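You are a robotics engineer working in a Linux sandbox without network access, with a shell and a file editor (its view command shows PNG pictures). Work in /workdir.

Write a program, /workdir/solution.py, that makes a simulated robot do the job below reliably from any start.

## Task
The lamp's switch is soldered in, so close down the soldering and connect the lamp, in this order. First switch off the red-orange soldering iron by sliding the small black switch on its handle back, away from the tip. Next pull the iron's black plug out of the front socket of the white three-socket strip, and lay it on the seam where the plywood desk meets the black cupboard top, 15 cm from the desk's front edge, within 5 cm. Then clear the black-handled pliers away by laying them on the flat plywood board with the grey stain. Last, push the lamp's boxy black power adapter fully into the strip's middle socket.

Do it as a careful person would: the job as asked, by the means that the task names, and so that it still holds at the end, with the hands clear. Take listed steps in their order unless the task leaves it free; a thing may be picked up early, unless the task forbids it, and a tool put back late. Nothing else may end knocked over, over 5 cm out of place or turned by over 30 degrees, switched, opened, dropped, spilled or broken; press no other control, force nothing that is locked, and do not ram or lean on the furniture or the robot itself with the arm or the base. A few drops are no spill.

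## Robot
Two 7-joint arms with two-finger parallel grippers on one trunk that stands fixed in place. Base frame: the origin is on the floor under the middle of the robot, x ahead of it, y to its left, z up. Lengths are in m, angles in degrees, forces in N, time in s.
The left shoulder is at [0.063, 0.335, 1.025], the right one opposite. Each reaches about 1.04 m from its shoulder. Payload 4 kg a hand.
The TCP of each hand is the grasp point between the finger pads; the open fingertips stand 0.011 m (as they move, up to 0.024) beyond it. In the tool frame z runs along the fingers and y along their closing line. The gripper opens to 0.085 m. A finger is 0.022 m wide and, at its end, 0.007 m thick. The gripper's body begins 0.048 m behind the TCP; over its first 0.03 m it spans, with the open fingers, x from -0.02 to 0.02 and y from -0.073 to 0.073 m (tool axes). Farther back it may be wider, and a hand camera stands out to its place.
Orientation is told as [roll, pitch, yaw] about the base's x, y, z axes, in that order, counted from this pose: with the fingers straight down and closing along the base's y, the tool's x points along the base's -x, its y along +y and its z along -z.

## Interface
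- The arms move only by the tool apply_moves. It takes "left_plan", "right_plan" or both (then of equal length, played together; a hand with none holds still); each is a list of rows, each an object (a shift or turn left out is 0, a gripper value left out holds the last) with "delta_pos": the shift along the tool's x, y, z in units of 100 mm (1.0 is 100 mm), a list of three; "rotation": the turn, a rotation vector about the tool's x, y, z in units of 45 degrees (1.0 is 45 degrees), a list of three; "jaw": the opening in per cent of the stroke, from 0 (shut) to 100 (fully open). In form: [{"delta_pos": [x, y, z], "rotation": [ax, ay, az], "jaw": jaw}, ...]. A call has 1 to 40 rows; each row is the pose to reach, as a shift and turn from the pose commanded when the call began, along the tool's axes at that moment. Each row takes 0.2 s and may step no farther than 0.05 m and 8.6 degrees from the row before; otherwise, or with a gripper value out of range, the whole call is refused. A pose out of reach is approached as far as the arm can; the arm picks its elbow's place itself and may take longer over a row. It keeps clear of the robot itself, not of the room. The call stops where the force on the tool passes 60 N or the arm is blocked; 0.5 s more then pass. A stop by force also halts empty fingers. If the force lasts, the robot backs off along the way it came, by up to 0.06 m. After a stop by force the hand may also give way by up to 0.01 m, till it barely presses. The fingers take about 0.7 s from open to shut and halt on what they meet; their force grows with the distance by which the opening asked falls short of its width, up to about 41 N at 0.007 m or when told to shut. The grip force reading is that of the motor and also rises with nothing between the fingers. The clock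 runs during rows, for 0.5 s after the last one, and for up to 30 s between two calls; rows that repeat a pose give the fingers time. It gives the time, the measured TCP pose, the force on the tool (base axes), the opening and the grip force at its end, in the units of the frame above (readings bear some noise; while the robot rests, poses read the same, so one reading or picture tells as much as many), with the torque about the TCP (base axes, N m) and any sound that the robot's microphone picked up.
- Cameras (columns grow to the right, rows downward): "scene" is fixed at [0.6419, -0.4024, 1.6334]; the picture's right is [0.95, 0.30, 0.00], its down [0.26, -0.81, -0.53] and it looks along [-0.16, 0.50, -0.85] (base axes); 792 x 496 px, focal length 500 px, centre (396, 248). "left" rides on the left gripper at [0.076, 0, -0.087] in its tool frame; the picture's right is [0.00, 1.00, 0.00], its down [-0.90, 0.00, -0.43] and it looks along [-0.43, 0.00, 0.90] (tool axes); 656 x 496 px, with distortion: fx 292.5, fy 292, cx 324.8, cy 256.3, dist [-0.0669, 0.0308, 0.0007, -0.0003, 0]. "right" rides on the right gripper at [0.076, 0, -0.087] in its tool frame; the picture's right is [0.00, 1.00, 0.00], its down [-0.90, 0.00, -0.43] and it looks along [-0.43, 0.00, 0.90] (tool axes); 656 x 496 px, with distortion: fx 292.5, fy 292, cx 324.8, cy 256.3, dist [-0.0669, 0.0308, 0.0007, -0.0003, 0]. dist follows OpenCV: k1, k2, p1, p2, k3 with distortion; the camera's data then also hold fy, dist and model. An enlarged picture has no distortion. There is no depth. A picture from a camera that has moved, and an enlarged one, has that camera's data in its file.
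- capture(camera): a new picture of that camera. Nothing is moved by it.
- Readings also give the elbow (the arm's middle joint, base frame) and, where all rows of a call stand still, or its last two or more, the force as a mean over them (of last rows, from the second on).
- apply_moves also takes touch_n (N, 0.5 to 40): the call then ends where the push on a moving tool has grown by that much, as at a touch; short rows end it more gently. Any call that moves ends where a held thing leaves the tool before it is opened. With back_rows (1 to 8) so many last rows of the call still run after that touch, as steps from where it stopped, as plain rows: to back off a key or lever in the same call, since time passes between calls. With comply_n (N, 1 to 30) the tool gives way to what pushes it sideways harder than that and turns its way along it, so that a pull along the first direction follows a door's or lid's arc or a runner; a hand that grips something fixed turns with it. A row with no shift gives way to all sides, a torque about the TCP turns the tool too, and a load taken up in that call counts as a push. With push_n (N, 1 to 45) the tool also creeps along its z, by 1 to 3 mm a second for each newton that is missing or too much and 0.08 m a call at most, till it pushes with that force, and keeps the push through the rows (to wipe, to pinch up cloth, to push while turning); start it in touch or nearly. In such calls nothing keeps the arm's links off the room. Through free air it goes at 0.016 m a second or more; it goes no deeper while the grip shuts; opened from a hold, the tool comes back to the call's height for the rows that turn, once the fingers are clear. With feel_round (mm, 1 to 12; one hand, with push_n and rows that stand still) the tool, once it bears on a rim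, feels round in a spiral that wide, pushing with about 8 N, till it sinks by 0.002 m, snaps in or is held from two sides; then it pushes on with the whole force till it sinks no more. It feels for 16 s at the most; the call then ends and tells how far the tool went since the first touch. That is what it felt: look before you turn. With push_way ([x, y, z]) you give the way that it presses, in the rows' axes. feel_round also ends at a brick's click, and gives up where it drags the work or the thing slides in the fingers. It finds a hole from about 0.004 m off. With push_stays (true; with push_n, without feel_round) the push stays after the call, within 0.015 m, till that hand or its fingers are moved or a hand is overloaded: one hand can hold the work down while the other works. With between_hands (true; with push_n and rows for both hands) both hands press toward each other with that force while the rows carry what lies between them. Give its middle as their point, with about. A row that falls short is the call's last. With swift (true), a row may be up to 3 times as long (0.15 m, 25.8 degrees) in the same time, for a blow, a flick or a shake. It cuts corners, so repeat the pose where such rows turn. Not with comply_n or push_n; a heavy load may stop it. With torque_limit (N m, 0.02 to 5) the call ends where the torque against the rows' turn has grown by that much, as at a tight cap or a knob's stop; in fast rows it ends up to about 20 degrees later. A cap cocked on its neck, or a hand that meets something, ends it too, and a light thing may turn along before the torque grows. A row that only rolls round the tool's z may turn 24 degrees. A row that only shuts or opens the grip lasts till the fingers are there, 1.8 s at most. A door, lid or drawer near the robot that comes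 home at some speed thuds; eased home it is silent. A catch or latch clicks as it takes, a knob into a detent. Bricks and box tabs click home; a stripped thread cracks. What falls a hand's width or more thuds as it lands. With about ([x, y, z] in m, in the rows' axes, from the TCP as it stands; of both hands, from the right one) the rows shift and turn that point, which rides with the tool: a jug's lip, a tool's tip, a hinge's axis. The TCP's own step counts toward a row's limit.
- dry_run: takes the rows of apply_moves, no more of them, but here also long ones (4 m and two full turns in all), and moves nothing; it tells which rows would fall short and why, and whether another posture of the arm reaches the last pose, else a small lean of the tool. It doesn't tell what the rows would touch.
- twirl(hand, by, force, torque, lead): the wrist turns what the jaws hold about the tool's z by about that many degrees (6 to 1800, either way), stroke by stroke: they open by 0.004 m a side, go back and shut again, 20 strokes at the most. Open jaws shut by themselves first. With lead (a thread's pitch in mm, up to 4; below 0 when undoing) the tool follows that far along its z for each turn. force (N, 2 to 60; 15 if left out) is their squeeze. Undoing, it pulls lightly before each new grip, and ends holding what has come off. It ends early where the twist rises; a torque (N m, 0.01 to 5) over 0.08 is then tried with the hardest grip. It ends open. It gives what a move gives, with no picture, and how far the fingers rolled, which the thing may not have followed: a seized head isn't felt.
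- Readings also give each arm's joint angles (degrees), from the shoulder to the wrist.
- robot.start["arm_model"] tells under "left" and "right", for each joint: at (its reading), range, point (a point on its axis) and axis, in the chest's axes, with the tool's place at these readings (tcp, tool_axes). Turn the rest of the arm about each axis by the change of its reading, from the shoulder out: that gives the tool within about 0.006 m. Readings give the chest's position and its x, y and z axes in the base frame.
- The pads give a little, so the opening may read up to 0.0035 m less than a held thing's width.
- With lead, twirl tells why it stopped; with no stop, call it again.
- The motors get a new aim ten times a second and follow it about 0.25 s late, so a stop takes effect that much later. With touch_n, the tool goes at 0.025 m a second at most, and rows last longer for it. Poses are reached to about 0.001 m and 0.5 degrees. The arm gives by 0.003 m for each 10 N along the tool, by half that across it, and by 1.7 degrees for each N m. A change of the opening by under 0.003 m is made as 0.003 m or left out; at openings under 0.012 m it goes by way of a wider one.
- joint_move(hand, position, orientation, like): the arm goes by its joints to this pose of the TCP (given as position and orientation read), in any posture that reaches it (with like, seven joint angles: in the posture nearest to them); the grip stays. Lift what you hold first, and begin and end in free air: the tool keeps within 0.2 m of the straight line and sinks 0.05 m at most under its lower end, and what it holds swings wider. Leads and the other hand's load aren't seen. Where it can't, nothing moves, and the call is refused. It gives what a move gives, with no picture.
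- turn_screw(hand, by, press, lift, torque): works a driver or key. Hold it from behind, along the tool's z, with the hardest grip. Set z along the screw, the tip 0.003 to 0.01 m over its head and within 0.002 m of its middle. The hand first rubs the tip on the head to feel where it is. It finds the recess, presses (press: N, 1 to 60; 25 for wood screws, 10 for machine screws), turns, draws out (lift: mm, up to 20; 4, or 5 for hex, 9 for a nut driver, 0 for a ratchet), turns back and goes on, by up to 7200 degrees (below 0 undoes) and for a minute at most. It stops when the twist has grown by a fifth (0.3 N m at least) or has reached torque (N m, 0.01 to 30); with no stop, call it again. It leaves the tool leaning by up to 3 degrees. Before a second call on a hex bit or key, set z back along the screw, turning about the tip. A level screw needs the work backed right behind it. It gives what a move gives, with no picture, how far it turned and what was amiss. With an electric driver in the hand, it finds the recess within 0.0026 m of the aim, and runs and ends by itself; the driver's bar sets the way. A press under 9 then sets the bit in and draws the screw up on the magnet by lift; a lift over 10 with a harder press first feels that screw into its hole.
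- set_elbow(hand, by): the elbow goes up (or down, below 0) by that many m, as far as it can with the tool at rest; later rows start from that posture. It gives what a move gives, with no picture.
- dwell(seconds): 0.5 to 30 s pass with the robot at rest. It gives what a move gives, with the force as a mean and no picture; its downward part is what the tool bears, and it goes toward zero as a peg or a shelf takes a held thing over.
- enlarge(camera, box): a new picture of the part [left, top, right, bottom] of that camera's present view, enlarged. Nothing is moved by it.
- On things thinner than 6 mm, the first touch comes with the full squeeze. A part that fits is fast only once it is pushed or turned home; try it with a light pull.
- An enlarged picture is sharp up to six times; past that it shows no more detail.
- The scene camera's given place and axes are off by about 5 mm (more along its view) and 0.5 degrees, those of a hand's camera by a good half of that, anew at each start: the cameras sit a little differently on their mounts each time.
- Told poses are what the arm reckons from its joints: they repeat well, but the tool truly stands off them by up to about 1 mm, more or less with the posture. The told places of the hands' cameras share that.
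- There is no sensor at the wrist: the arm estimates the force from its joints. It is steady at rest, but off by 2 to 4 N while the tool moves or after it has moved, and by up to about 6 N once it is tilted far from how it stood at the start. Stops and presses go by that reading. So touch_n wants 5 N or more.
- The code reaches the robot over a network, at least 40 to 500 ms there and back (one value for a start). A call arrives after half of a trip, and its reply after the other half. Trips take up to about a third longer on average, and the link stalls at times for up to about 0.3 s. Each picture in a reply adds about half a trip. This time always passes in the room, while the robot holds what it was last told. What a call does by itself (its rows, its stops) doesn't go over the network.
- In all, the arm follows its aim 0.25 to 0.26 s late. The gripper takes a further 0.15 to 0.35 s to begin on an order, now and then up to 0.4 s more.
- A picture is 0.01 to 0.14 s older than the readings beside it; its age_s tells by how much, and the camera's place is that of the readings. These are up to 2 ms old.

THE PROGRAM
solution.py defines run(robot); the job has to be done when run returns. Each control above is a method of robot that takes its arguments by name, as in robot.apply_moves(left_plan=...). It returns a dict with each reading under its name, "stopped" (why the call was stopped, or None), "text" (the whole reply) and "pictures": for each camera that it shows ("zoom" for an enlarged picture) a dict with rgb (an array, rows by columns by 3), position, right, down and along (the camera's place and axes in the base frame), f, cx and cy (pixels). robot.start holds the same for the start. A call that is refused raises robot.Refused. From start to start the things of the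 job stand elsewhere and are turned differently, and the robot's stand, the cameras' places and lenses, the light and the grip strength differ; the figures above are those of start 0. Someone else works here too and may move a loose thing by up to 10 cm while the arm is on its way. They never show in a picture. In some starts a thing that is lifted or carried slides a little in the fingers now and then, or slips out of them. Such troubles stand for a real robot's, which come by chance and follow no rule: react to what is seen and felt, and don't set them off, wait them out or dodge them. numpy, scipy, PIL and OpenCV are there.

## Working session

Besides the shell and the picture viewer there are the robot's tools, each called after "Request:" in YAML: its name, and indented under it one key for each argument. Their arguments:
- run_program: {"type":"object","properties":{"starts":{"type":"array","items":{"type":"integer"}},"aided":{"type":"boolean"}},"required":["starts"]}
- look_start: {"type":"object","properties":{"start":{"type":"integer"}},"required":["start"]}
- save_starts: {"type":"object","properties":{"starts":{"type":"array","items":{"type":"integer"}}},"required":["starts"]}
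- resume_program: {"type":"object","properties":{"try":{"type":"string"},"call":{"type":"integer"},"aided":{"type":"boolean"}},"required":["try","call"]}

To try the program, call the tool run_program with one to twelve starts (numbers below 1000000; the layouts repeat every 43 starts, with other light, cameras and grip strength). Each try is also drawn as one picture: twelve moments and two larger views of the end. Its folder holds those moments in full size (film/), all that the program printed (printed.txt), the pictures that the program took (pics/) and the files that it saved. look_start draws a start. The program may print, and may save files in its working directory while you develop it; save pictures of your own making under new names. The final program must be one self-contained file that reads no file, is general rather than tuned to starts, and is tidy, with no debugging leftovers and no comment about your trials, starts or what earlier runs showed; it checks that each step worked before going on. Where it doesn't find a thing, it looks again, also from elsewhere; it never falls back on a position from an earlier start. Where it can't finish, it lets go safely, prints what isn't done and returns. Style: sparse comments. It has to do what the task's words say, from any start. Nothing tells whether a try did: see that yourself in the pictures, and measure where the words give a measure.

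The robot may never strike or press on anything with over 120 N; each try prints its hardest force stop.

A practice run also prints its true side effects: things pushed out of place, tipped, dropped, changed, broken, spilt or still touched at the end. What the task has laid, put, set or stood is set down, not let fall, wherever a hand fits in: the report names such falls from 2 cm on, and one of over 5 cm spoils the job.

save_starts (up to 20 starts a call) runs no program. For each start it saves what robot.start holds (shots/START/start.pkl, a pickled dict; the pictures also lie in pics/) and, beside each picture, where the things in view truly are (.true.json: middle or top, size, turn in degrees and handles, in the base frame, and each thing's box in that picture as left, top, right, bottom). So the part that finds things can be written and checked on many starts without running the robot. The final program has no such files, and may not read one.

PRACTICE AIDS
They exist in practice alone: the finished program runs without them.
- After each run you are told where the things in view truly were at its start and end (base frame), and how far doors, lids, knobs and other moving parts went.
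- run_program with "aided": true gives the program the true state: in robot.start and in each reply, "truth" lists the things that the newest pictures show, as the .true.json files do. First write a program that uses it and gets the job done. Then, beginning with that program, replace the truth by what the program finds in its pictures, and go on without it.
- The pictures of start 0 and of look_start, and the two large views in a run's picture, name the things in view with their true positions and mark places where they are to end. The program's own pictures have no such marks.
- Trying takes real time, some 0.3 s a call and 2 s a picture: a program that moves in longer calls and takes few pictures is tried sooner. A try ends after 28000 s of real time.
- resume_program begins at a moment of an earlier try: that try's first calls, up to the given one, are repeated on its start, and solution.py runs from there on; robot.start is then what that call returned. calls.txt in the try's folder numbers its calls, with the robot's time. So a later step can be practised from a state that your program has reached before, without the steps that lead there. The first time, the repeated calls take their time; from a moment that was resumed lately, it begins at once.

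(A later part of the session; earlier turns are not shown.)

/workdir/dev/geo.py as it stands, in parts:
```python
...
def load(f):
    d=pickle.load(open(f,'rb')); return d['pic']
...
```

View /workdir/start0/pics/000_scene.png

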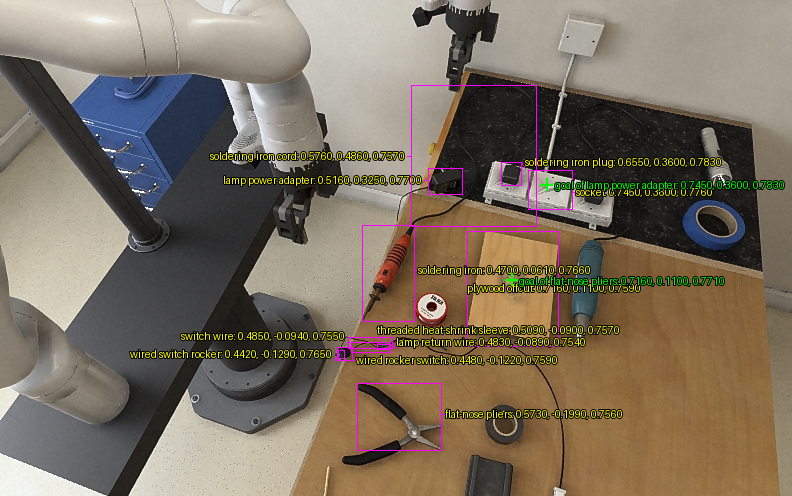

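```bash
cd /workdir && cat shots/0/pics/000_scene.true.json 2>/dev/null | head -c 3000; ls shots/0 shots/0/pics; cat dev/ex7.py; cat dev/ex5.py
```

```text
{"time_s": 0.0, "things": [{"name": "soldering iron switch", "centre": [0.468, 0.046, 0.784], "moves": "slides", "axis": [-0.11, -0.99, 0.01], "now": 0.007, "shut_open": [0.0, 0.007]}, {"name": "soldering iron plug", "centre": [0.655, 0.36, 0.783], "size": [0.036, 0.04, 0.042], "yaw": 180.0, "tilt": 0, "foot_top_z": [0.762, 0.804], "box": [501, 162, 521, 185]}, {"name": "flat-nose pliers", "centre": [0.573, -0.199, 0.756], "size": [0.067, 0.168, 0.011], "yaw": -90.0, "tilt": 0, "foot_top_z": [0.75, 0.761], "box": [357, 383, 441, 450]}, {"name": "plywood offcut", "centre": [0.716, 0.11, 0.759], "size": [0.22, 0.15, 0.018], "yaw": -86.0, "tilt": 0, "foot_top_z": [0.75, 0.768], "box": [467, 231, 558, 346]}, {"name": "lamp power adapter", "centre": [0.516, 0.325, 0.77], "size": [0.04, 0.062, 0.048], "yaw": -58.0, "tilt": 90, "foot_top_z": [0.75, 0.79], "box": [428, 168, 462, 194]}, {"name": "socket", "centre": [0.745, 0.36, 0.776], "size": [0.084, 0.084, 0.008], "yaw": 180.0, "tilt": 0, "foot_top_z": [0.772, 0.78], "box": [528, 170, 572, 209]}, {"name": "soldering iron cord", "centre": [0.576, 0.486, 0.757], "corners": [[0.651, 0.671, 0.753], [0.526, 0.671, 0.753], [0.483, 0.179, 0.764], [0.483, 0.179, 0.764]], "top_z": 0.795, "box": [411, 85, 536, 226]}, {"name": "soldering iron", "centre": [0.47, 0.061, 0.766], "size": [0.24, 0.033, 0.033], "yaw": -96.0, "tilt": 1, "foot_top_z": [0.748, 0.784], "box": [362, 225, 414, 321]}, {"name": "wired switch rocker", "centre": [0.442, -0.129, 0.765], "moves": "turns", "axis": [0.81, -0.58, 0.07], "pivot": [0.443, -0.129, 0.765], "now": -8.0, "shut_open": [-8.0, 8.0], "box": [338,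 350, 344, 358]}, {"name": "wired rocker switch", "centre": [0.448, -0.122, 0.759], "size": [0.023, 0.023, 0.023], "yaw": -36.0, "tilt": 55, "foot_top_z": [0.742, 0.775], "box": [337, 347, 352, 360]}, {"name": "lamp return wire", "centre": [0.483, -0.089, 0.754], "corners": [[0.521, -0.08, 0.757], [0.523, -0.078, 0.757], [0.439, -0.091, 0.752], [0.439, -0.091, 0.752]], "top_z": 0.758, "box": [348, 337, 392, 348]}, {"name": "switch wire", "centre": [0.485, -0.094, 0.755], "corners": [[0.521, -0.077, 0.755], [0.521, -0.077, 0.755], [0.456, -0.116, 0.755], [0.455, -0.119, 0.755]], "top_z": 0.757, "box": [351, 342, 390, 352]}, {"name": "supply return wire", "centre": [0.431, -0.107, 0.737], "corners": [[0.435, -0.094, 0.749], [0.435, -0.094, 0.749], [0.426, -0.12, 0.726], [0.428, -0.119, 0.727]], "top_z": 0.749}, {"name": "threaded heat-shrink sleeve", "centre": [0.509, -0.09, 0.757], "size": [0.021, 0.005, 0.005], "yaw": -147.0, "tilt": 13, "foot_top_z": [0.754, 0.76], "box": [377, 344, 389, 349]}, {"name": "threaded heat-shrink sleeve", "centre": [0.505, -0.086, 0.753], "size": [0.016, 0.005, 0.005], "yaw": -164.0, "tilt": 21, "foot_top_z": [0.75, 0.756]}, {"name": "lamp lead fork", "centre": [0.527, -0.071, 0.756], "size": [0.018, 0.004, 0.002], "yaw": -131.0, "tilt": 1, "foot_top_z": [0.755, 0.757]}]}shots/0:
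pics
start.pkl

shots/0/pics:
000_left.json
000_left.png
000_left.true.json
000_right.json
000_right.png
000_right.true.json
000_scene.json
000_scene.png
000_scene.true.json
def run(robot):
    b = Bot(robot)
    piv = np.array([0.6075, -0.2201, 0.75]); d = hdir(8)
    s, c = sc(36)
    R = frame(d * s - UP * c, -d)
    low = R[:, 2] * 0.024 + R[:, 0] * 0.011
    T = piv - d * 0.030 - low
    b.move('right', T + UP * 0.08, R, jaw=100)
    b.move('right', T + UP * 0.002, R, step=0.02)
    b.cap('right', 'p0')
    for j in (60, 50, 40, 0):
        b.jaw('right', j)
        b.cap('right', f'p1_{j}'); print(truth(b, 'flat-nose pliers'), truth(b, 'pliers handle'))
    b.move('right', T + UP * 0.08, R, step=0.02)
    b.cap('right', 'p2'); print(truth(b, 'flat-nose pliers'), truth(b, 'pliers handle'))
    scene_zoom(b, piv + UP * 0.05, 90, 's3')
    d = hdir(55)
    R = frame(d * s - UP * c, -d)
    low = R[:, 2] * 0.024 + R[:, 0] * 0.011
    T = np.array([0.716, 0.11, 0.768]) - low
    b.move('right', T + UP * 0.06, R)
    b.cap('right', 'p3'); print(truth(b, 'flat-nose pliers'), truth(b, 'pliers handle'))
    b.move('right', T + UP * 0.012, R, step=0.02)
    b.move('right', T - UP * 0.005, R, step=0.002, touch_n=5, hold=0)
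    b.cap('right', 'p4'); print(truth(b, 'flat-nose pliers'), truth(b, 'pliers handle'))
    p, _ = b.pose('right')
    b.move('right', p + UP * 0.001, R, jaw=60, hold=4)
    b.move('right', p + UP * 0.08, R, step=0.02)
    b.cap('right', 'p5'); print(truth(b, 'flat-nose pliers'), truth(b, 'pliers handle'))
    b.move('right', [0.45, -0.2, 1.0], rpy(0, 0, 0))
    scene_zoom(b, T, 90, 's4')
def run(robot):
    b = Bot(robot)
    RI = rpy(0, -40, 0); z = RI[:, 2]
    S = np.array([0.745, 0.36, 0.78])
    TI = S + UP * (0.015 + 0.018) - z * 0.024 + [-0.001, -0.001, 0]
    for dx, dy in [(0.004, 0), (0.0025, 0), (0.0015, 0), (0, 0.004), (0, 0.0025), (0, 0.0015), (-0.0025, 0), (0, -0.0025), (0, 0)]:
        T = TI + [dx, dy, 0]
        print('OFFSET', dx, dy)
        b.move('left', T + UP * 0.005, RI, step=0.01)
        b.move('left', T - UP * 0.009, RI, step=0.001, touch_n=7, hold=0)
        b.cap('left'); print(truth(b, 'lamp power adapter'))
        p, _ = b.pose('left')
        b.move('left', [p[0], p[1], TI[2] + 0.005], RI, step=0.01)
    T = TI
    b.move('left', T - UP * 0.006, RI, step=0.002, touch_n=10, hold=0)
    for k in range(10):
        p, R = b.pose('left')
        b.move('left', p - UP * 0.002, R, hold=2)
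        b.cap('left', f'i{k}'); print(truth(b, 'lamp power adapter'), b.last['left_wrist_torque'], b.last['text'].split('\n')[-1])
        if b.last['left_force'][2] > 45: break
```

```bash
cd /workdir && cat dev/tab.py && python3 dev/tab.py | cut -c1-250 | head -60
```

```text
import json,pickle
for s in range(40):
    T={}
    for c in ['scene','left','right']:
        for t in json.load(open(f'shots/{s}/pics/000_{c}.true.json'))['things']: T[t['name']]=t
    st=pickle.load(open(f'shots/{s}/start.pkl','rb'))
    def f(n):
        t=T.get(n)
        if not t: return 'none'
        return f"{t['centre']} y{t.get('yaw')} t{t.get('tilt')}".replace(', ',',')
    print(s,'ir',f('soldering iron'),'sw',f('soldering iron switch')[:20],'pl',f('soldering iron plug'),'pli',f('flat-nose pliers'),'bd',f('plywood offcut'),'ad',f('lamp power adapter'))
0 ir [0.47,0.061,0.766] y-96.0 t1 sw [0.468,0.046,0.784]  pl [0.655,0.36,0.783] y180.0 t0 pli [0.573,-0.199,0.756] y-90.0 t0 bd [0.716,0.11,0.759] y-86.0 t0 ad [0.516,0.325,0.77] y-58.0 t90
1 ir none sw [0.518,-0.004,0.784] pl [0.705,0.31,0.783] y180.0 t0 pli [0.623,-0.249,0.756] y-90.0 t0 bd [0.772,0.076,0.759] y-86.0 t0 ad [0.566,0.275,0.77] y-58.0 t90
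2 ir none sw [0.518,-0.054,0.784] pl [0.705,0.26,0.783] y-180.0 t0 pli [0.624,-0.299,0.756] y-90.0 t0 bd [0.78,0.02,0.759] y-90.0 t0 ad [0.566,0.225,0.77] y-58.0 t90
3 ir [0.52,0.061,0.766] y-96.0 t1 sw [0.518,0.046,0.784]  pl [0.705,0.36,0.783] y180.0 t0 pli [0.623,-0.199,0.756] y-90.0 t0 bd [0.78,0.12,0.759] y-90.0 t0 ad [0.566,0.325,0.77] y-58.0 t90
4 ir [0.42,0.061,0.766] y-96.0 t1 sw [0.418,0.046,0.784]  pl [0.605,0.36,0.783] y-180.0 t0 pli [0.524,-0.199,0.756] y-90.0 t0 bd [0.68,0.12,0.759] y-90.0 t0 ad [0.466,0.325,0.77] y-58.0 t90
5 ir [0.52,0.011,0.766] y-96.0 t1 sw [0.518,-0.004,0.784] pl [0.705,0.31,0.783] y180.0 t0 pli [0.623,-0.249,0.756] y-90.0 t0 bd [0.78,0.07,0.759] y-90.0 t0 ad [0.566,0.275,0.77] y-58.0 t90
6 ir none sw [0.468,-0.054,0.784] pl [0.655,0.26,0.783] y-180.0 t0 pli [0.574,-0.299,0.756] y-90.0 t0 bd [0.73,0.02,0.759] y-90.0 t0 ad [0.516,0.225,0.77] y-58.0 t90
7 ir none sw [0.418,-0.004,0.784] pl [0.605,0.31,0.783] y180.0 t0 pli [0.523,-0.249,0.756] y-90.0 t0 bd [0.68,0.07,0.759] y-90.0 t0 ad [0.466,0.275,0.77] y-58.0 t90
8 ir none sw [0.468,0.046,0.784]  pl [0.655,0.36,0.783] y180.0 t0 pli [0.573,-0.199,0.756] y-90.0 t0 bd [0.73,0.12,0.759] y-90.0 t0 ad [0.516,0.325,0.77] y-58.0 t90
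9 ir [0.47,0.011,0.766] y-96.0 t1 sw [0.468,-0.004,0.784] pl [0.655,0.31,0.783] y180.0 t0 pli [0.573,-0.249,0.756] y-90.0 t0 bd [0.73,0.07,0.759] y-90.0 t0 ad [0.516,0.275,0.77] y-58.0 t90
10 ir none sw none pl [0.705,0.26,0.783] y-180.0 t0 pli [0.624,-0.299,0.756] y-90.0 t0 bd [0.78,0.02,0.759] y-90.0 t0 ad [0.566,0.225,0.77] y-58.0 t90
11 ir [0.52,0.061,0.766] y-96.0 t1 sw [0.518,0.046,0.784]  pl [0.705,0.36,0.783] y-180.0 t0 pli [0.624,-0.199,0.756] y-90.0 t0 bd [0.78,0.12,0.759] y-90.0 t0 ad [0.566,0.325,0.77] y-58.0 t90
12 ir [0.42,0.061,0.766] y-96.0 t1 sw [0.418,0.046,0.784]  pl [0.605,0.36,0.783] y180.0 t0 pli [0.523,-0.199,0.756] y-90.0 t0 bd [0.68,0.12,0.759] y-90.0 t0 ad [0.466,0.325,0.77] y-58.0 t90
13 ir [0.52,0.011,0.766] y-96.0 t1 sw [0.518,-0.004,0.784] pl [0.705,0.31,0.783] y-180.0 t0 pli [0.624,-0.249,0.756] y-90.0 t0 bd [0.78,0.07,0.759] y-90.0 t0 ad [0.566,0.275,0.77] y-58.0 t90
14 ir none sw [0.468,-0.054,0.784] pl [0.655,0.26,0.783] y-180.0 t0 pli [0.574,-0.299,0.756] y-90.0 t0 bd [0.73,0.02,0.759] y-90.0 t0 ad [0.516,0.225,0.77] y-58.0 t90
15 ir [0.42,0.011,0.766] y-96.0 t1 sw [0.418,-0.004,0.784] pl [0.605,0.31,0.783] y-180.0 t0 pli [0.524,-0.249,0.756] y-90.0 t0 bd [0.68,0.07,0.759] y-90.0 t0 ad [0.466,0.275,0.77] y-58.0 t90
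16 ir none sw [0.468,0.046,0.784]  pl [0.655,0.36,0.783] y-180.0 t0 pli [0.574,-0.199,0.756] y-90.0 t0 bd [0.73,0.12,0.759] y-90.0 t0 ad [0.516,0.325,0.77] y-58.0 t90
17 ir [0.47,0.011,0.766] y-96.0 t1 sw [0.468,-0.004,0.784] pl [0.655,0.31,0.783] y180.0 t0 pli [0.573,-0.249,0.756] y-90.0 t0 bd [0.73,0.07,0.759] y-90.0 t0 ad [0.516,0.275,0.77] y-58.0 t90
18 ir [0.42,0.061,0.766] y-96.0 t1 sw [0.418,0.046,0.784]  pl [0.605,0.36,0.783] y180.0 t0 pli [0.523,-0.199,0.756] y-90.0 t0 bd [0.68,0.12,0.759] y-90.0 t0 ad [0.466,0.325,0.77] y-58.0 t90
19 ir [0.52,0.011,0.766] y-96.0 t1 sw [0.518,-0.004,0.784] pl [0.705,0.31,0.783] y180.0 t0 pli [0.623,-0.249,0.756] y-90.0 t0 bd [0.78,0.07,0.759] y-90.0 t0 ad [0.566,0.275,0.77] y-58.0 t90
20 ir none sw [0.468,-0.054,0.784] pl [0.655,0.26,0.783] y-180.0 t0 pli [0.574,-0.299,0.756] y-90.0 t0 bd [0.73,0.02,0.759] y-90.0 t0 ad [0.516,0.225,0.77] y-58.0 t90
21 ir none sw [0.418,-0.004,0.784] pl [0.605,0.31,0.783] y180.0 t0 pli [0.523,-0.249,0.756] y-90.0 t0 bd [0.68,0.07,0.759] y-90.0 t0 ad [0.466,0.275,0.77] y-58.0 t90
22 ir [0.47,0.061,0.766] y-96.0 t1 sw [0.468,0.046,0.784]  pl [0.655,0.36,0.783] y180.0 t0 pli [0.573,-0.199,0.756] y-90.0 t0 bd [0.73,0.12,0.759] y-90.0 t0 ad [0.516,0.325,0.77] y-58.0 t90
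23 ir [0.47,0.011,0.766] y-96.0 t1 sw [0.468,-0.004,0.784] pl [0.655,0.31,0.783] y-180.0 t0 pli [0.574,-0.249,0.756] y-90.0 t0 bd [0.73,0.07,0.759] y-90.0 t0 ad [0.516,0.275,0.77] y-58.0 t90
24 ir none sw [0.418,0.046,0.784]  pl [0.605,0.36,0.783] y180.0 t0 pli [0.523,-0.199,0.756] y-90.0 t0 bd [0.68,0.12,0.759] y-90.0 t0 ad [0.466,0.325,0.77] y-58.0 t90
25 ir [0.52,0.011,0.766] y-96.0 t1 sw [0.518,-0.004,0.784] pl [0.705,0.31,0.783] y180.0 t0 pli [0.623,-0.249,0.756] y-90.0 t0 bd [0.78,0.07,0.759] y-90.0 t0 ad [0.566,0.275,0.77] y-58.0 t90
26 ir none sw [0.468,-0.054,0.784] pl [0.655,0.26,0.783] y-180.0 t0 pli [0.574,-0.299,0.756] y-90.0 t0 bd [0.73,0.02,0.759] y-90.0 t0 ad [0.516,0.225,0.77] y-58.0 t90
27 ir [0.42,0.011,0.766] y-96.0 t1 sw [0.418,-0.004,0.784] pl [0.605,0.31,0.783] y180.0 t0 pli [0.523,-0.249,0.756] y-90.0 t0 bd [0.68,0.07,0.759] y-90.0 t0 ad [0.466,0.275,0.77] y-58.0 t90
28 ir none sw [0.468,0.046,0.784]  pl [0.655,0.36,0.783] y-180.0 t0 pli [0.574,-0.199,0.756] y-90.0 t0 bd [0.73,0.12,0.759] y-90.0 t0 ad [0.516,0.325,0.77] y-58.0 t90
29 ir [0.47,0.011,0.766] y-96.0 t1 sw [0.468,-0.004,0.784] pl [0.655,0.31,0.783] y180.0 t0 pli [0.573,-0.249,0.756] y-90.0 t0 bd [0.73,0.07,0.759] y-90.0 t0 ad [0.516,0.275,0.77] y-58.0 t90
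30 ir none sw [0.468,-0.054,0.784] pl [0.655,0.26,0.783] y-180.0 t0 pli [0.574,-0.299,0.756] y-90.0 t0 bd [0.73,0.02,0.759] y-90.0 t0 ad [0.516,0.225,0.77] y-58.0 t90
31 ir [0.42,0.011,0.766] y-96.0 t1 sw [0.418,-0.004,0.784] pl [0.605,0.31,0.783] y180.0 t0 pli [0.523,-0.249,0.756] y-90.0 t0 bd [0.68,0.07,0.759] y-90.0 t0 ad [0.466,0.275,0.77] y-58.0 t90
32 ir none sw [0.468,0.046,0.784]  pl [0.655,0.36,0.783] y180.0 t0 pli [0.573,-0.199,0.756] y-90.0 t0 bd [0.73,0.12,0.759] y-90.0 t0 ad [0.516,0.325,0.77] y-58.0 t90
33 ir [0.47,0.011,0.766] y-96.0 t1 sw [0.468,-0.004,0.784] pl [0.655,0.31,0.783] y180.0 t0 pli [0.573,-0.249,0.756] y-90.0 t0 bd [0.73,0.07,0.759] y-90.0 t0 ad [0.516,0.275,0.77] y-58.0 t90
34 ir [0.42,0.011,0.766] y-96.0 t1 sw [0.418,-0.004,0.784] pl [0.605,0.31,0.783] y180.0 t0 pli [0.523,-0.249,0.756] y-90.0 t0 bd [0.68,0.07,0.759] y-90.0 t0 ad [0.466,0.275,0.77] y-58.0 t90
35 ir [0.47,0.061,0.766] y-96.0 t1 sw [0.468,0.046,0.784]  pl [0.655,0.36,0.783] y180.0 t0 pli [0.573,-0.199,0.756] y-90.0 t0 bd [0.73,0.12,0.759] y-90.0 t0 ad [0.516,0.325,0.77] y-58.0 t90
36 ir [0.47,0.011,0.766] y-96.0 t1 sw [0.468,-0.004,0.784] pl [0.655,0.31,0.783] y180.0 t0 pli [0.573,-0.249,0.756] y-90.0 t0 bd [0.73,0.07,0.759] y-90.0 t0 ad [0.516,0.275,0.77] y-58.0 t90
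37 ir [0.42,0.011,0.766] y-96.0 t1 sw [0.418,-0.004,0.784] pl [0.605,0.31,0.783] y-180.0 t0 pli [0.524,-0.249,0.756] y-90.0 t0 bd [0.68,0.07,0.759] y-90.0 t0 ad [0.466,0.275,0.77] y-58.0 t90
38 ir [0.47,0.061,0.766] y-96.0 t1 sw [0.468,0.046,0.784]  pl [0.655,0.36,0.783] y180.0 t0 pli [0.573,-0.199,0.756] y-90.0 t0 bd [0.73,0.12,0.759] y-90.0 t0 ad [0.516,0.325,0.77] y-58.0 t90
39 ir [0.47,0.011,0.766] y-96.0 t1 sw [0.468,-0.004,0.784] pl [0.655,0.31,0.783] y-180.0 t0 pli [0.574,-0.249,0.756] y-90.0 t0 bd [0.73,0.07,0.759] y-90.0 t0 ad [0.516,0.275,0.77] y-58.0 t90
```

```bash
cd /workdir && cat dev/ex2.py dev/ex3.py dev/ex4.py dev/ex6.py; cat runs/008_start0/printed.txt | cut -c1-220 | tail -50
```

```text
def run(robot):
    b = Bot(robot)
    R = rpy(0, 0, 0)
    # fingertip lengths
    P = np.array([0.52, -0.02, 0.80])
    b.move('right', [0.62, -0.12, 0.95], R, jaw=0)
    b.move('right', [0.65, -0.13, 0.79], R)
    o = b.move('right', [0.65, -0.13, 0.76], R, step=0.002, touch_n=6, hold=0); print(o['text'])
    b.move('right', [0.65, -0.13, 0.80], R, jaw=35)
    o = b.move('right', [0.65, -0.13, 0.76], R, step=0.002, touch_n=6, hold=0)
    b.move('right', [0.65, -0.13, 0.80], R, jaw=72)
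    o = b.move('right', [0.65, -0.13, 0.755], R, step=0.002, touch_n=6, hold=0)
    b.move('right', [0.6, -0.13, 0.95], R, jaw=0)
    sw = np.array([0.468, 0.046, 0.784]); back = unit([0.11, 0.99, 0])
    g = sw + back * 0.08; g[2] = 0.778
    s, c = sc(35)
    RL = frame(-back * s - UP * c, back)
    b.move('left', g - RL[:, 2] * 0.08, RL, jaw=60)
    b.move('left', g, RL, step=0.02)
    b.jaw('left', 0)
    RR = rpy(0, 0, -6)
    p = sw - back * (0.005 + 0.007 + 0.004); p[2] = 0.83
    b.move('right', p + [0, 0, 0.05], RR)
    b.move('right', p, RR)
    scene_zoom(b, sw, 90, 's1')
    pic = b.cap('right', 'r1'); b.zoom('right', pic, sw, 80, 'r1z')
    pic = b.cap('left', 'l1'); b.zoom('left', pic, sw, 80, 'l1z')
    p[2] = 0.7835 + 0.024
    b.move('right', p, RR)
    pic = b.cap('right', 'r2'); b.zoom('right', pic, sw, 80, 'r2z')
    print(truth(b, 'soldering iron switch'))
    for k in range(7):
        b.move('right', p + back * 0.002 * (k + 1), RR, hold=2)
        pic = b.cap('right'); print(truth(b, 'soldering iron switch'))
    b.zoom('right', pic, sw, 80, 'r3z')
    b.move('right', p + back * 0.008 + UP * 0.05, RR)
    pic = b.cap('right', 'r4'); b.zoom('right', pic, sw, 80, 'r4z')
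    b.jaw('left', 60)
    b.move('left', g - RL[:, 2] * 0.08, RL)
    b.move('right', [0.45, -0.2, 1.0], R, jaw=100)
    # plug
    RP = rpy(0, 0, -90)
    pl = np.array([0.655, 0.36, 0.804])
    b.move('left', pl + UP * 0.08, RP, jaw=70)
    pic = b.cap('left', 'l2')
    b.move('left', pl + UP * 0.002, RP, step=0.02)
    b.jaw('left', 0)
    pic = b.cap('left', 'l3')
    for k in range(6):
        b.move('left', pl + UP * (0.002 + 0.005 * (k + 1)), RP, step=0.003, hold=2)
    b.move('left', pl + UP * 0.06, RP)
    pic = b.cap('left', 'l4'); print(truth(b, 'soldering iron plug'))
    scene_zoom(b, pl, 90, 's2')
def run(robot):
    b = Bot(robot)
    # lay plug, cord side down
    s, c = sc(35)
    R = frame(-hdir(90) * s - UP * c, hdir(90))
    b.move('left', [0.60, 0.285, 0.86], R)
    b.move('left', [0.60, 0.285, 0.805], R, step=0.02)
    b.move('left', [0.60, 0.285, 0.775], R, step=0.002, touch_n=5, hold=0)
    scene_zoom(b, [0.6, 0.29, 0.78], 70, 's1')
    print(truth(b, 'soldering iron plug'))
    b.jaw('left', 55)
    p, _ = b.pose('left')
    b.move('left', p - R[:, 2] * 0.08, R, step=0.02)
    scene_zoom(b, [0.6, 0.29, 0.78], 70, 's2')
    print(truth(b, 'soldering iron plug'))
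    b.move('left', [0.5, 0.42, 1.0], rpy(0, 0, -90))
    # pliers
    piv = np.array([0.6075, -0.2201, 0.75])
    R = rpy(0, 0, 8)
    b.move('right', piv + UP * 0.08, R, jaw=60)
    b.move('right', piv + UP * 0.0255, R, step=0.02)
    b.cap('right', 'p0')
    b.jaw('right', 0)
    b.cap('right', 'p1')
    b.move('right', piv + UP * 0.1, R, step=0.02)
    b.cap('right', 'p2'); print(truth(b, 'flat-nose pliers'), truth(b, 'pliers handle'))
    scene_zoom(b, piv + UP * 0.05, 90, 's3')
    tgt = np.array([0.716 + 0.02, 0.11, 0.768])
    s, c = sc(0)
    b.move('right', tgt + UP * 0.08, R)
    b.cap('right', 'p3')
def run(robot):
    b = Bot(robot)
    n = hdir(128); C = np.array([0.5215, 0.3179, 0.77])
    s, c = sc(50)
    R = frame(n * s - UP * c, n); z = R[:, 2]
    T = C - z * 0.024
    b.move('left', T - z * 0.03 + UP * 0.10, R, jaw=95)
    b.move('left', T - z * 0.03 + UP * 0.02, R, step=0.02)
    b.move('left', T, R, step=0.01)
    pic = b.cap('left', 'a0')
    scene_zoom(b, C, 80, 's1')
    b.jaw('left', 0)
    pic = b.cap('left', 'a1'); b.zoom('left', pic, C, 130, 'a1z')
    print(truth(b, 'lamp power adapter'))
    b.move('left', T + UP * 0.12, R, step=0.02)
    scene_zoom(b, C + UP * 0.1, 120, 's2')
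    print(truth(b, 'lamp power adapter'))
    RI = rpy(0, -40, 0); z = RI[:, 2]
    S = np.array([0.745, 0.36, 0.78])
    TI = S + UP * (0.015 + 0.018) - z * 0.024
    b.move('left', [0.6, 0.35, 0.93], RI, turn=6)
    b.move('left', TI + UP * 0.06, RI, step=0.02)
    b.move('left', TI + UP * 0.006, RI, step=0.02)
    pic = b.cap('left', 'a2'); b.zoom('left', pic, S + UP * 0.02, 130, 'a2z')
    print(truth(b, 'lamp power adapter'))
    b.cap('scene', 's3')
    scene_zoom(b, S, 66, 's4')
    for i, az in enumerate([75, 55]):
        s, c = sc(42)
        RR = frame(hdir(az) * c - UP * s, -UP)
        b.move('right', look_pose(S, 0.27, RR, -0.08), RR)
        pic = b.cap('right', f'r{i}'); b.zoom('right', pic, S + UP * 0.015, 55, f'r{i}z')
def run(robot):
    b = Bot(robot)
    for k in range(14):
        p, R = b.pose('left')
        b.move('left', p - UP * 0.0015, R, hold=2)
        b.cap('left', f'i{k}'); print(truth(b, 'lamp power adapter'), b.last['left_wrist_torque'])
        if b.last['left_force'][2] > 42: break
    p, R = b.pose('left')
    b.move('left', p + UP * 0.008, R, hold=2)
    b.jaw('left', 95)
    b.move('left', p - R[:, 2] * 0.05 + UP * 0.01, R, step=0.02)
    b.cap('left', 'j0'); print(truth(b, 'lamp power adapter'))
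    S = np.array([0.745, 0.36, 0.78])
    R = rpy(0, -25, 0); z = R[:, 2]
    low = z * 0.024 + R[:, 0] * 0.011
    T = S + UP * 0.03 - low
    b.move('left', T + UP * 0.03, R, jaw=10)
    b.move('left', T - UP * 0.002, R, step=0.002, touch_n=6, hold=0)
    for k in range(10):
        p, R = b.pose('left')
        b.move('left', p - UP * 0.0025, R, hold=2)
        b.cap('left', f'k{k}'); print(truth(b, 'lamp power adapter'), b.last['left_wrist_torque'])
        if b.last['left_force'][2] > 45: break
    print(b.last['text'])
    b.move('left', T + UP * 0.1, R, jaw=100)
    b.cap('left', 'j1'); print(truth(b, 'lamp power adapter'))
    scene_zoom(b, S, 66, 's4')
{'name': 'lamp power adapter', 'centre': [0.745, 0.36, 0.791], 'size': [0.04, 0.062, 0.048], 'yaw': 0.0, 'tilt': 1, 'foot_top_z': [0.766, 0.816]} [-0.35, 0.59, 0.08]
left to [0.7281 0.3596 0.8164] -> [0.7281, 0.3596, 0.8176] [-0.5, -41.3, 0.3] F [-10.6, 0.6, 31.0] w 0.0619 None []
{'name': 'lamp power adapter', 'centre': [0.745, 0.36, 0.791], 'size': [0.04, 0.062, 0.048], 'yaw': 0.0, 'tilt': 1, 'foot_top_z': [0.766, 0.816]} [-0.32, 0.61, 0.1]
left to [0.7281 0.3596 0.8161] -> [0.7281, 0.3596, 0.8175] [-0.5, -41.4, 0.3] F [-11.3, 0.5, 32.7] w 0.0619 None []
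{'name': 'lamp power adapter', 'centre': [0.745, 0.36, 0.791], 'size': [0.04, 0.062, 0.048], 'yaw': 0.0, 'tilt': 2, 'foot_top_z': [0.766, 0.815]} [-0.32, 0.6, 0.08]
left to [0.7281 0.3596 0.816 ] -> [0.7282, 0.3596, 0.8171] [-0.6, -41.5, 0.3] F [-11.7, 0.6, 33.6] w 0.0619 None []
{'name': 'lamp power adapter', 'centre': [0.745, 0.36, 0.79], 'size': [0.04, 0.062, 0.048], 'yaw': 0.0, 'tilt': 2, 'foot_top_z': [0.765, 0.815]} [-0.32, 0.62, 0.08]
left to [0.7282 0.3596 0.8156] -> [0.7282, 0.3596, 0.8171] [-0.6, -41.6, 0.4] F [-12.6, 1.0, 35.7] w 0.0619 None []
{'name': 'lamp power adapter', 'centre': [0.745, 0.36, 0.79], 'size': [0.04, 0.062, 0.048], 'yaw': 0.0, 'tilt': 2, 'foot_top_z': [0.765, 0.815]} [-0.34, 0.61, 0.05]
left to [0.7282 0.3596 0.8156] -> [0.7286, 0.3594, 0.8168] [-0.6, -41.8, 0.3] F [-13.5, 1.0, 37.6] w 0.0619 None []
{'name': 'lamp power adapter', 'centre': [0.745, 0.36, 0.79], 'size': [0.04, 0.062, 0.048], 'yaw': 0.0, 'tilt': 1, 'foot_top_z': [0.765, 0.815]} [-0.32, 0.48, 0.07]
left to [0.7286 0.3594 0.8153] -> [0.7288, 0.3593, 0.8166] [-0.6, -41.9, 0.3] F [-12.5, 1.2, 38.7] w 0.0619 None []
{'name': 'lamp power adapter', 'centre': [0.745, 0.36, 0.79], 'size': [0.04, 0.062, 0.048], 'yaw': 0.0, 'tilt': 1, 'foot_top_z': [0.766, 0.815]} [-0.34, 0.51, 0.05]
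left to [0.7288 0.3593 0.8151] -> [0.7295, 0.3589, 0.8113] [-0.5, -41.9, 0.2] F [-10.0, -0.4, 32.3] w 0.0619 None []
{'name': 'lamp power adapter', 'centre': [0.746, 0.36, 0.786], 'size': [0.04, 0.062, 0.048], 'yaw': 0.0, 'tilt': 0, 'foot_top_z': [0.762, 0.81]} [-0.19, 0.21, -0.28]
left to [0.7295 0.3589 0.8098] -> [0.7296, 0.3589, 0.8112] [-0.5, -41.9, 0.2] F [-9.1, -0.6, 34.4] w 0.0619 None []
{'name': 'lamp power adapter', 'centre': [0.746, 0.36, 0.786], 'size': [0.04, 0.062, 0.048], 'yaw': 0.0, 'tilt': 0, 'foot_top_z': [0.762, 0.81]} [-0.05, 0.35, 0.24]
left to [0.7296 0.3589 0.8097] -> [0.7296, 0.3589, 0.8111] [-0.5, -42.0, 0.2] F [-10.6, -0.9, 36.0] w 0.0619 None []
{'name': 'lamp power adapter', 'centre': [0.746, 0.36, 0.786], 'size': [0.04, 0.062, 0.048], 'yaw': 0.0, 'tilt': 0, 'foot_top_z': [0.762, 0.81]} [-0.1, 0.4, 0.08]
left to [0.7296 0.3589 0.8096] -> [0.7296, 0.3589, 0.811] [-0.5, -42.1, 0.2] F [-10.9, -0.6, 37.4] w 0.0619 None []
{'name': 'lamp power adapter', 'centre': [0.746, 0.36, 0.786], 'size': [0.04, 0.062, 0.048], 'yaw': 0.0, 'tilt': 0, 'foot_top_z': [0.762, 0.81]} [-0.23, 0.49, 0.09]
left to [0.7296 0.3589 0.819 ] -> [0.7298, 0.3589, 0.8109] [-0.5, -41.8, 0.1] F [-5.9, 0.6, 25.7] w 0.0619 None []
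left jaw 95 0.0809 0.1 [1.2, 0.7, 3.2] None
left to [0.6961 0.3592 0.8581] -> [0.6957, 0.3593, 0.8406] [-0.4, -40.4, 0.5] F [1.3, 1.3, 3.6] w 0.0809 None []
{'name': 'lamp power adapter', 'centre': [0.746, 0.36, 0.786], 'size': [0.04, 0.062, 0.048], 'yaw': 0.0, 'tilt': 0, 'foot_top_z': [0.762, 0.81]}
left to [0.7448 0.36   0.8664] -> [0.7451, 0.36, 0.8665] [-0.2, -25.3, 0.0] F [-0.6, 0.4, 2.9] w 0.0091 None []
left to [0.7448 0.36   0.8344] -> [0.7448, 0.3596, 0.8361] [0.1, -24.8, -0.1] F [0.0, -0.3, 5.1] w 0.0091 None []
left to [0.7448 0.3596 0.8336] -> [0.7448, 0.3596, 0.836] [0.1, -24.9, -0.2] F [-1.9, -0.3, 9.9] w 0.0091 None []
{'name': 'lamp power adapter', 'centre': [0.746, 0.36, 0.786], 'size': [0.04, 0.062, 0.048], 'yaw': 0.0, 'tilt': 0, 'foot_top_z': [0.762, 0.81]} [-0.09, 0.19, 0.12]
left to [0.7448 0.3596 0.8335] -> [0.7447, 0.3596, 0.836] [0.1, -24.9, -0.2] F [-2.5, -0.3, 12.3] w 0.0091 None []
{'name': 'lamp power adapter', 'centre': [0.746, 0.36, 0.786], 'size': [0.04, 0.062, 0.048], 'yaw': 0.0, 'tilt': 0, 'foot_top_z': [0.762, 0.81]} [-0.1, 0.28, 0.11]
left to [0.7447 0.3596 0.8335] -> [0.7447, 0.3596, 0.836] [0.0, -25.0, -0.2] F [-4.4, -0.2, 16.3] w 0.0091 None []
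{'name': 'lamp power adapter', 'centre': [0.746, 0.36, 0.786], 'size': [0.04, 0.062, 0.048], 'yaw': 0.0, 'tilt': 0, 'foot_top_z': [0.762, 0.81]} [-0.13, 0.31, 0.08]
left to [0.7447 0.3596 0.8335] -> [0.7447, 0.3596, 0.836] [0.0, -25.1, -0.2] F [-5.4, -0.7, 18.8] w 0.0091 None []
{'name': 'lamp power adapter', 'centre': [0.746, 0.36, 0.786], 'size': [0.04, 0.062, 0.048], 'yaw': 0.0, 'tilt': 0, 'foot_top_z': [0.762, 0.81]} [-0.1, 0.33, 0.12]
left to [0.7447 0.3596 0.8335] -> [0.7446, 0.3596, 0.8359] [0.0, -25.2, -0.2] F [-7.2, -0.8, 22.7] w 0.0091 None []
{'name': 'lamp power adapter', 'centre': [0.746, 0.36, 0.786], 'size': [0.04, 0.062, 0.048], 'yaw': 0.0, 'tilt': 0, 'foot_top_z': [0.762, 0.81]} [-0.11, 0.36, 0.11]
left to [0.7446 0.3596 0.8334] -> [0.7446, 0.3597, 0.8359] [0.0, -25.2, -0.2] F [-8.5, -0.9, 25.4] w 0.0091 None []
{'name': 'lamp power adapter', 'centre': [0.746, 0.36, 0.786], 'size': [0.04, 0.062, 0.048], 'yaw': 0.0, 'tilt': 0, 'foot_top_z': [0.762, 0.81]} [-0.12, 0.41, 0.12]
left to [0.7446 0.3597 0.8334] -> [0.7446, 0.3597, 0.8359] [0.0, -25.3, -0.2] F [-10.3, -1.1, 29.1] w 0.0091 None []
{'name': 'lamp power adapter', 'centre': [0.746, 0.36, 0.786], 'size': [0.04, 0.062, 0.048], 'yaw': 0.0, 'tilt': 0, 'foot_top_z': [0.762, 0.81]} [-0.14, 0.46, 0.12]
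left to [0.7446 0.3597 0.8334] -> [0.7446, 0.3597, 0.8359] [0.0, -25.4, -0.2] F [-11.6, -1.7, 31.8] w 0.0091 None []
{'name': 'lamp power adapter', 'centre': [0.746, 0.36, 0.786], 'size': [0.04, 0.062, 0.048], 'yaw': 0.0, 'tilt': 0, 'foot_top_z': [0.762, 0.81]} [-0.09, 0.48, 0.13]
left to [0.7446 0.3597 0.8334] -> [0.7445, 0.3597, 0.8358] [0.0, -25.5, -0.1] F [-13.6, -1.8, 35.8] w 0.0091 None []
{'name': 'lamp power adapter', 'centre': [0.746, 0.36, 0.786], 'size': [0.04, 0.062, 0.048], 'yaw': 0.0, 'tilt': 0, 'foot_top_z': [0.762, 0.81]} [-0.11, 0.53, 0.08]
left to [0.7445 0.3597 0.8333] -> [0.7445, 0.3598, 0.8358] [-0.1, -25.6, -0.1] F [-14.9, -2.0, 39.5] w 0.0091 None []
{'name': 'lamp power adapter', 'centre': [0.746, 0.36, 0.786], 'size': [0.04, 0.062, 0.048], 'yaw': 0.0, 'tilt': 0, 'foot_top_z': [0.762, 0.81]} [-0.11, 0.58, 0.11]
taken
left to [0.7448 0.36   0.9364] -> [0.7462, 0.3599, 0.9097] [0.3, -24.8, -0.1] F [0.2, 0.2, 2.2] w 0.0851 None []
{'name': 'lamp power adapter', 'centre': [0.746, 0.36, 0.786], 'size': [0.04, 0.062, 0.048], 'yaw': 0.0, 'tilt': 0, 'foot_top_z': [0.762, 0.81]}
```

```bash
cd /workdir && cat dev/grid.py; cd runs/003_start0 && python3 ../../dev/grid.py /workdir/dev/m1.png 3 ir0.png ir0z.png ir1z.png pl0.png pl0z.png so0z.png pi0.png ad0z.png ad1z.png && cat ../../dev/ex1.py
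```

```text
import sys,cv2,numpy as np
out=sys.argv[1]; n=int(sys.argv[2]); fs=sys.argv[3:]
ims=[]
for f in fs:
    im=cv2.imread(f); 
    c=np.zeros((496,656,3),np.uint8); sc=min(656/im.shape[1],496/im.shape[0]); im=cv2.resize(im,None,fx=sc,fy=sc,interpolation=cv2.INTER_AREA)[:496,:656]; c[:im.shape[0],:im.shape[1]]=im
    cv2.putText(c,f.split('/')[-1],(5,20),0,0.6,(0,0,255),2); ims.append(c)
while len(ims)%n: ims.append(ims[0]*0)
cv2.imwrite(out,np.vstack([np.hstack(ims[i:i+n]) for i in range(0,len(ims),n)]))
def run(robot):
    b = Bot(robot)
    A = [0.516, 0.325, 0.77]
    R = rpy(0, 0, 0)
    o = b.move('left', look_pose(A, 0.2, R, -0.3), R)
    print(o['text']); print(o.keys())
    pic = b.cap('left', 'ad0'); z = b.zoom('left', pic, A, 80, 'ad0z')
    print({k: (v if k != 'rgb' else v.shape) for k, v in z.items()})
    R = rpy(0, 0, -58) @ Rot.from_euler('y', 0, degrees=True).as_matrix()
    for i, (yaw, tilt) in enumerate([(-58, 20), (32, 20), (-122, 20)]):
        R = rpy(0, -tilt, yaw)
        b.move('left', look_pose(A, 0.22, R, -0.1), R)
        pic = b.cap('left', f'ad{i+1}'); b.zoom('left', pic, A, 70, f'ad{i+1}z')
    S = [0.745, 0.36, 0.78]
    R = rpy(0, 0, 0)
    b.move('left', look_pose(S, 0.2, R, -0.4), R)
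    pic = b.cap('left', 'so0'); b.zoom('left', pic, S, 80, 'so0z')
    P = [0.655, 0.36, 0.79]
    b.move('left', look_pose(P, 0.2, R, -0.1), R)
    pic = b.cap('left', 'pl0'); b.zoom('left', pic, P, 80, 'pl0z')
    b.move('left', [0.5, 0.42, 1.0], R)
    I = [0.468, 0.046, 0.784]
    b.move('right', look_pose(I, 0.2, R, -0.4), R)
    pic = b.cap('right', 'ir0'); b.zoom('right', pic, I, 60, 'ir0z')
    R2 = rpy(0, -25, 0)
    b.move('right', look_pose(I, 0.2, R2, 0), R2)
    pic = b.cap('right', 'ir1'); b.zoom('right', pic, I, 60, 'ir1z')
    Q = [0.573, -0.199, 0.756]
    b.move('right', look_pose(Q, 0.25, R, -0.4), R)
    pic = b.cap('right', 'pi0'); b.zoom('right', pic, Q, 140, 'pi0z')
```

View /workdir/dev/m1.png

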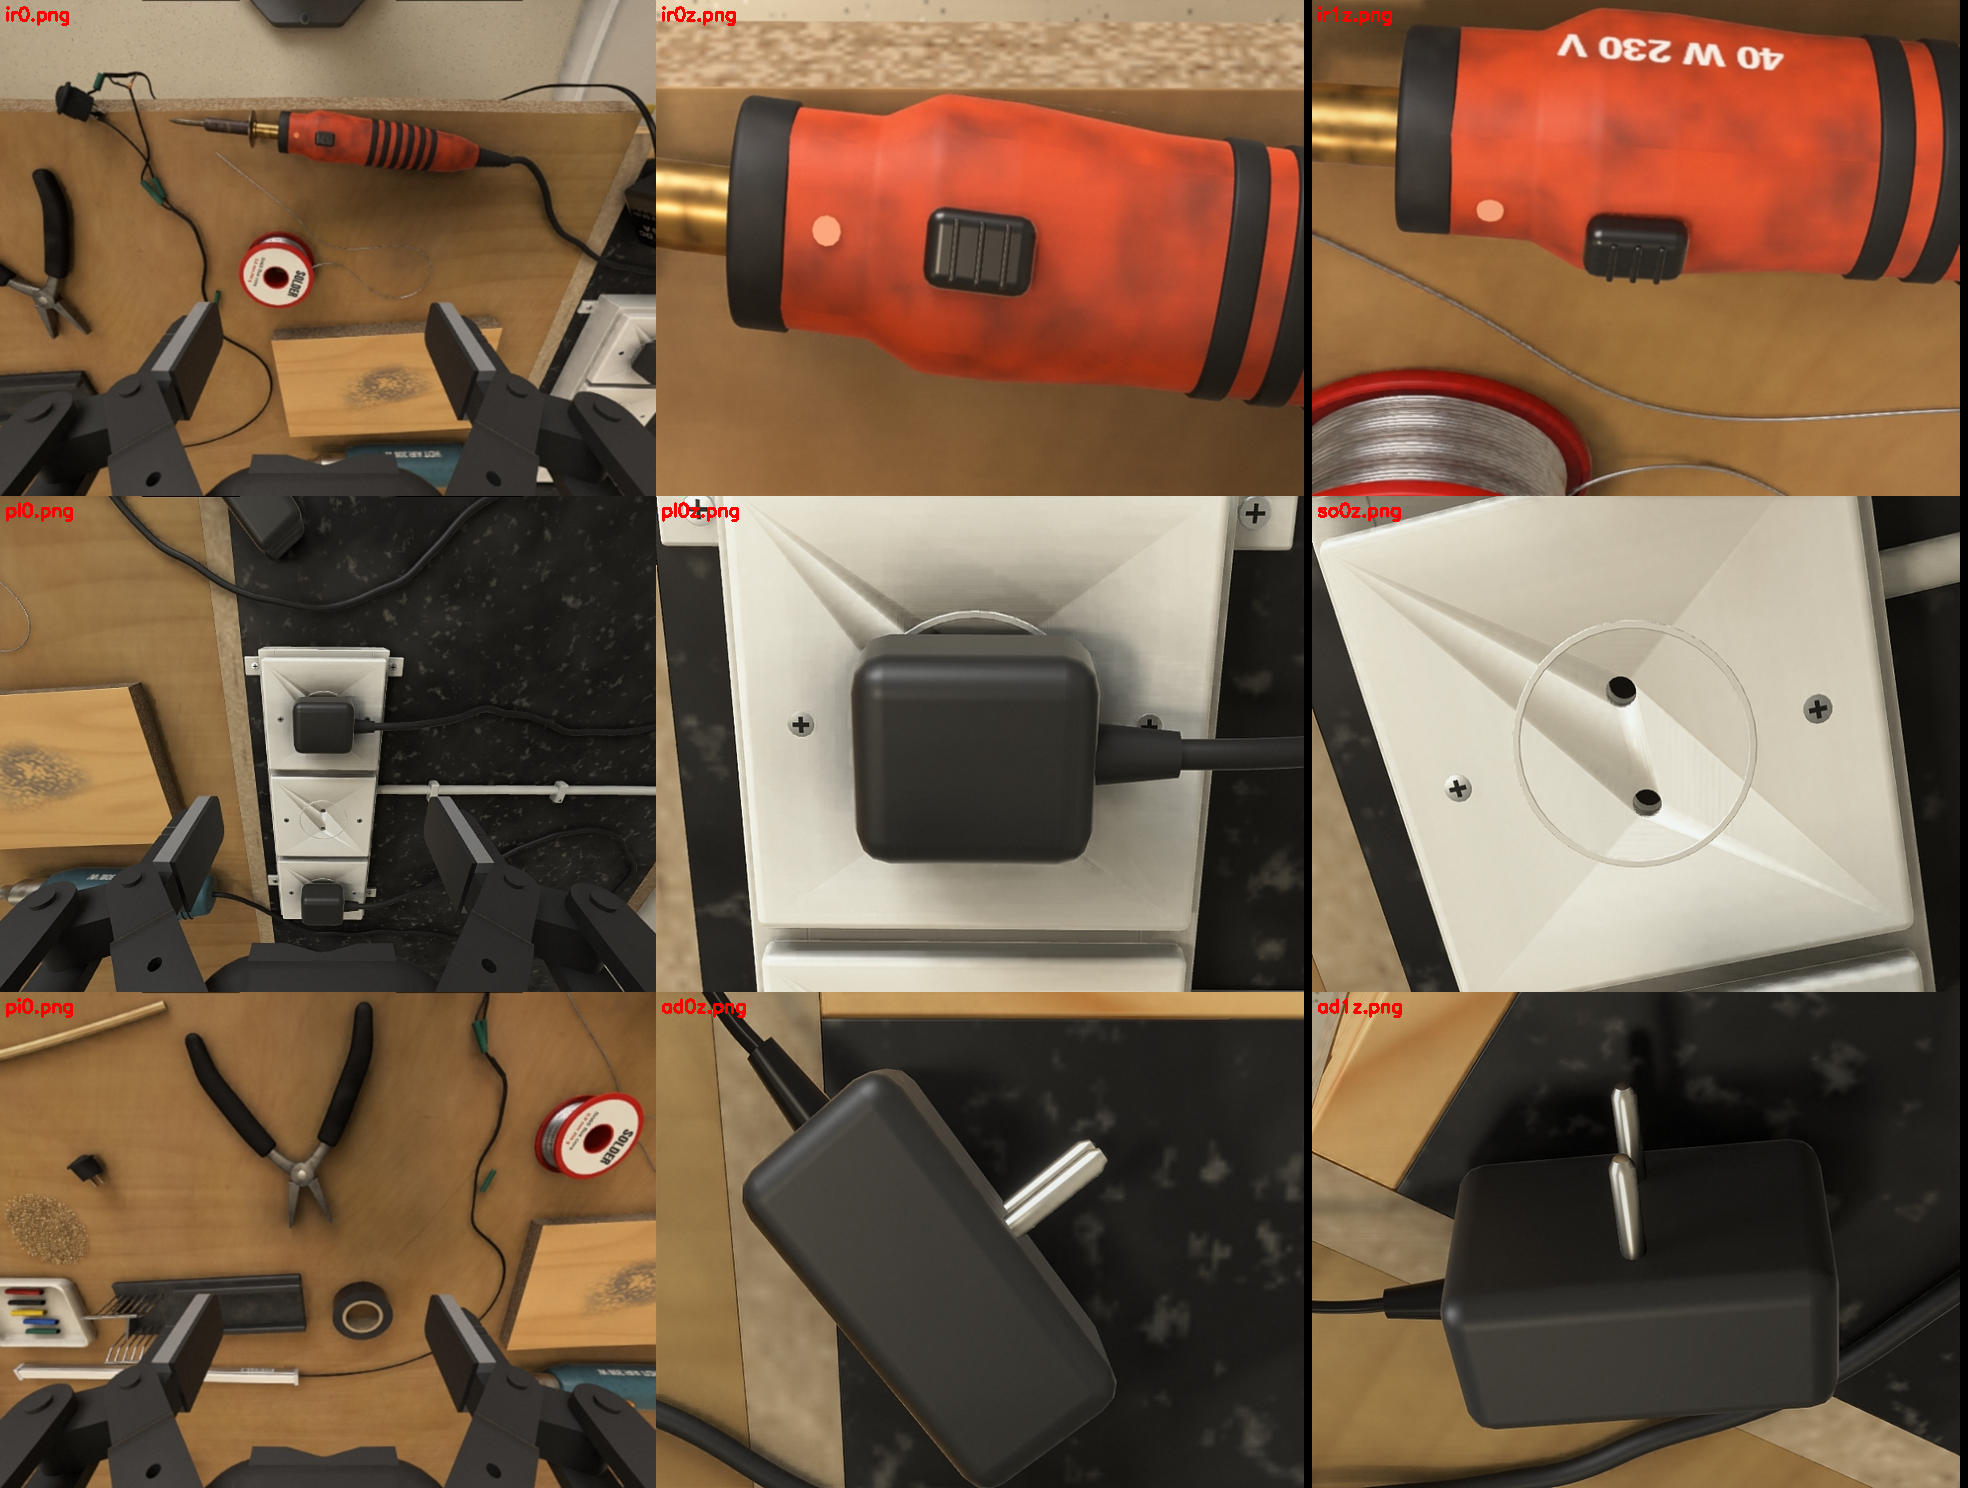

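```bash
cd /workdir && python3 - <<'E'
import pickle
s=pickle.load(open('shots/6/start.pkl','rb'))
print(s.keys()); 
import numpy as np
for k,v in s['arm_model']['left'].items(): print(k,np.round(v,3).tolist())
print({k:(v if k!='rgb' else v.shape) for k,v in s['pictures']['left'].items()})
for i in range(43):
    s=pickle.load(open(f'shots/{i}/start.pkl','rb'))
    print(i,list(s['pictures']),s['left_position'],s['left_joint angles'],s['right_position'],s['right_joint angles'],s['left_grip_width'])
E
```

```text
dict_keys(['stopped', 'text', 't', 'left_position', 'left_orientation', 'left_force', 'left_wrist_torque', 'left_grip_width', 'left_grip_force', 'left_joint angles', 'left_elbow', 'right_position', 'right_orientation', 'right_force', 'right_wrist_torque', 'right_grip_width', 'right_grip_force', 'right_joint angles', 'right_elbow', 'chest position', 'chest axes', 'pictures', 'arm_model'])
at [0.02, -28.64, -0.01, 137.49, 0.01, 68.75, -0.01]
range [[-175.0, 175.0], [-126.0, 126.0], [-175.0, 175.0], [2.0, 145.0], [-175.0, 175.0], [-117.0, 117.0], [-175.0, 175.0]]
point [[0.06, 0.33, -0.128], [0.06, 0.335, 0.0], [-0.041, 0.342, 0.185], [-0.142, 0.335, 0.369], [0.056, 0.329, 0.302], [0.156, 0.329, 0.268], [0.163, 0.329, 0.1]]
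axis [[0.0, 0.0, -1.0], [0.0, 1.0, 0.0], [-0.479, 0.0, 0.878], [0.0, 1.0, 0.0], [0.946, -0.0, -0.323], [0.0, 1.0, 0.0], [0.042, 0.0, -0.999]]Traceback (most recent call last):
  File "<stdin>", line 5, in <module>
    return _wrapfunc(a, 'round', decimals=decimals, out=out)
    return _wrapit(obj, method, *args, **kwds)
    result = getattr(arr, method)(*args, **kwds)
numpy._core._exceptions._UFuncOutputCastingError: Cannot cast ufunc 'multiply' output from dtype('float64') to dtype('bool') with casting rule 'same_kind'
```

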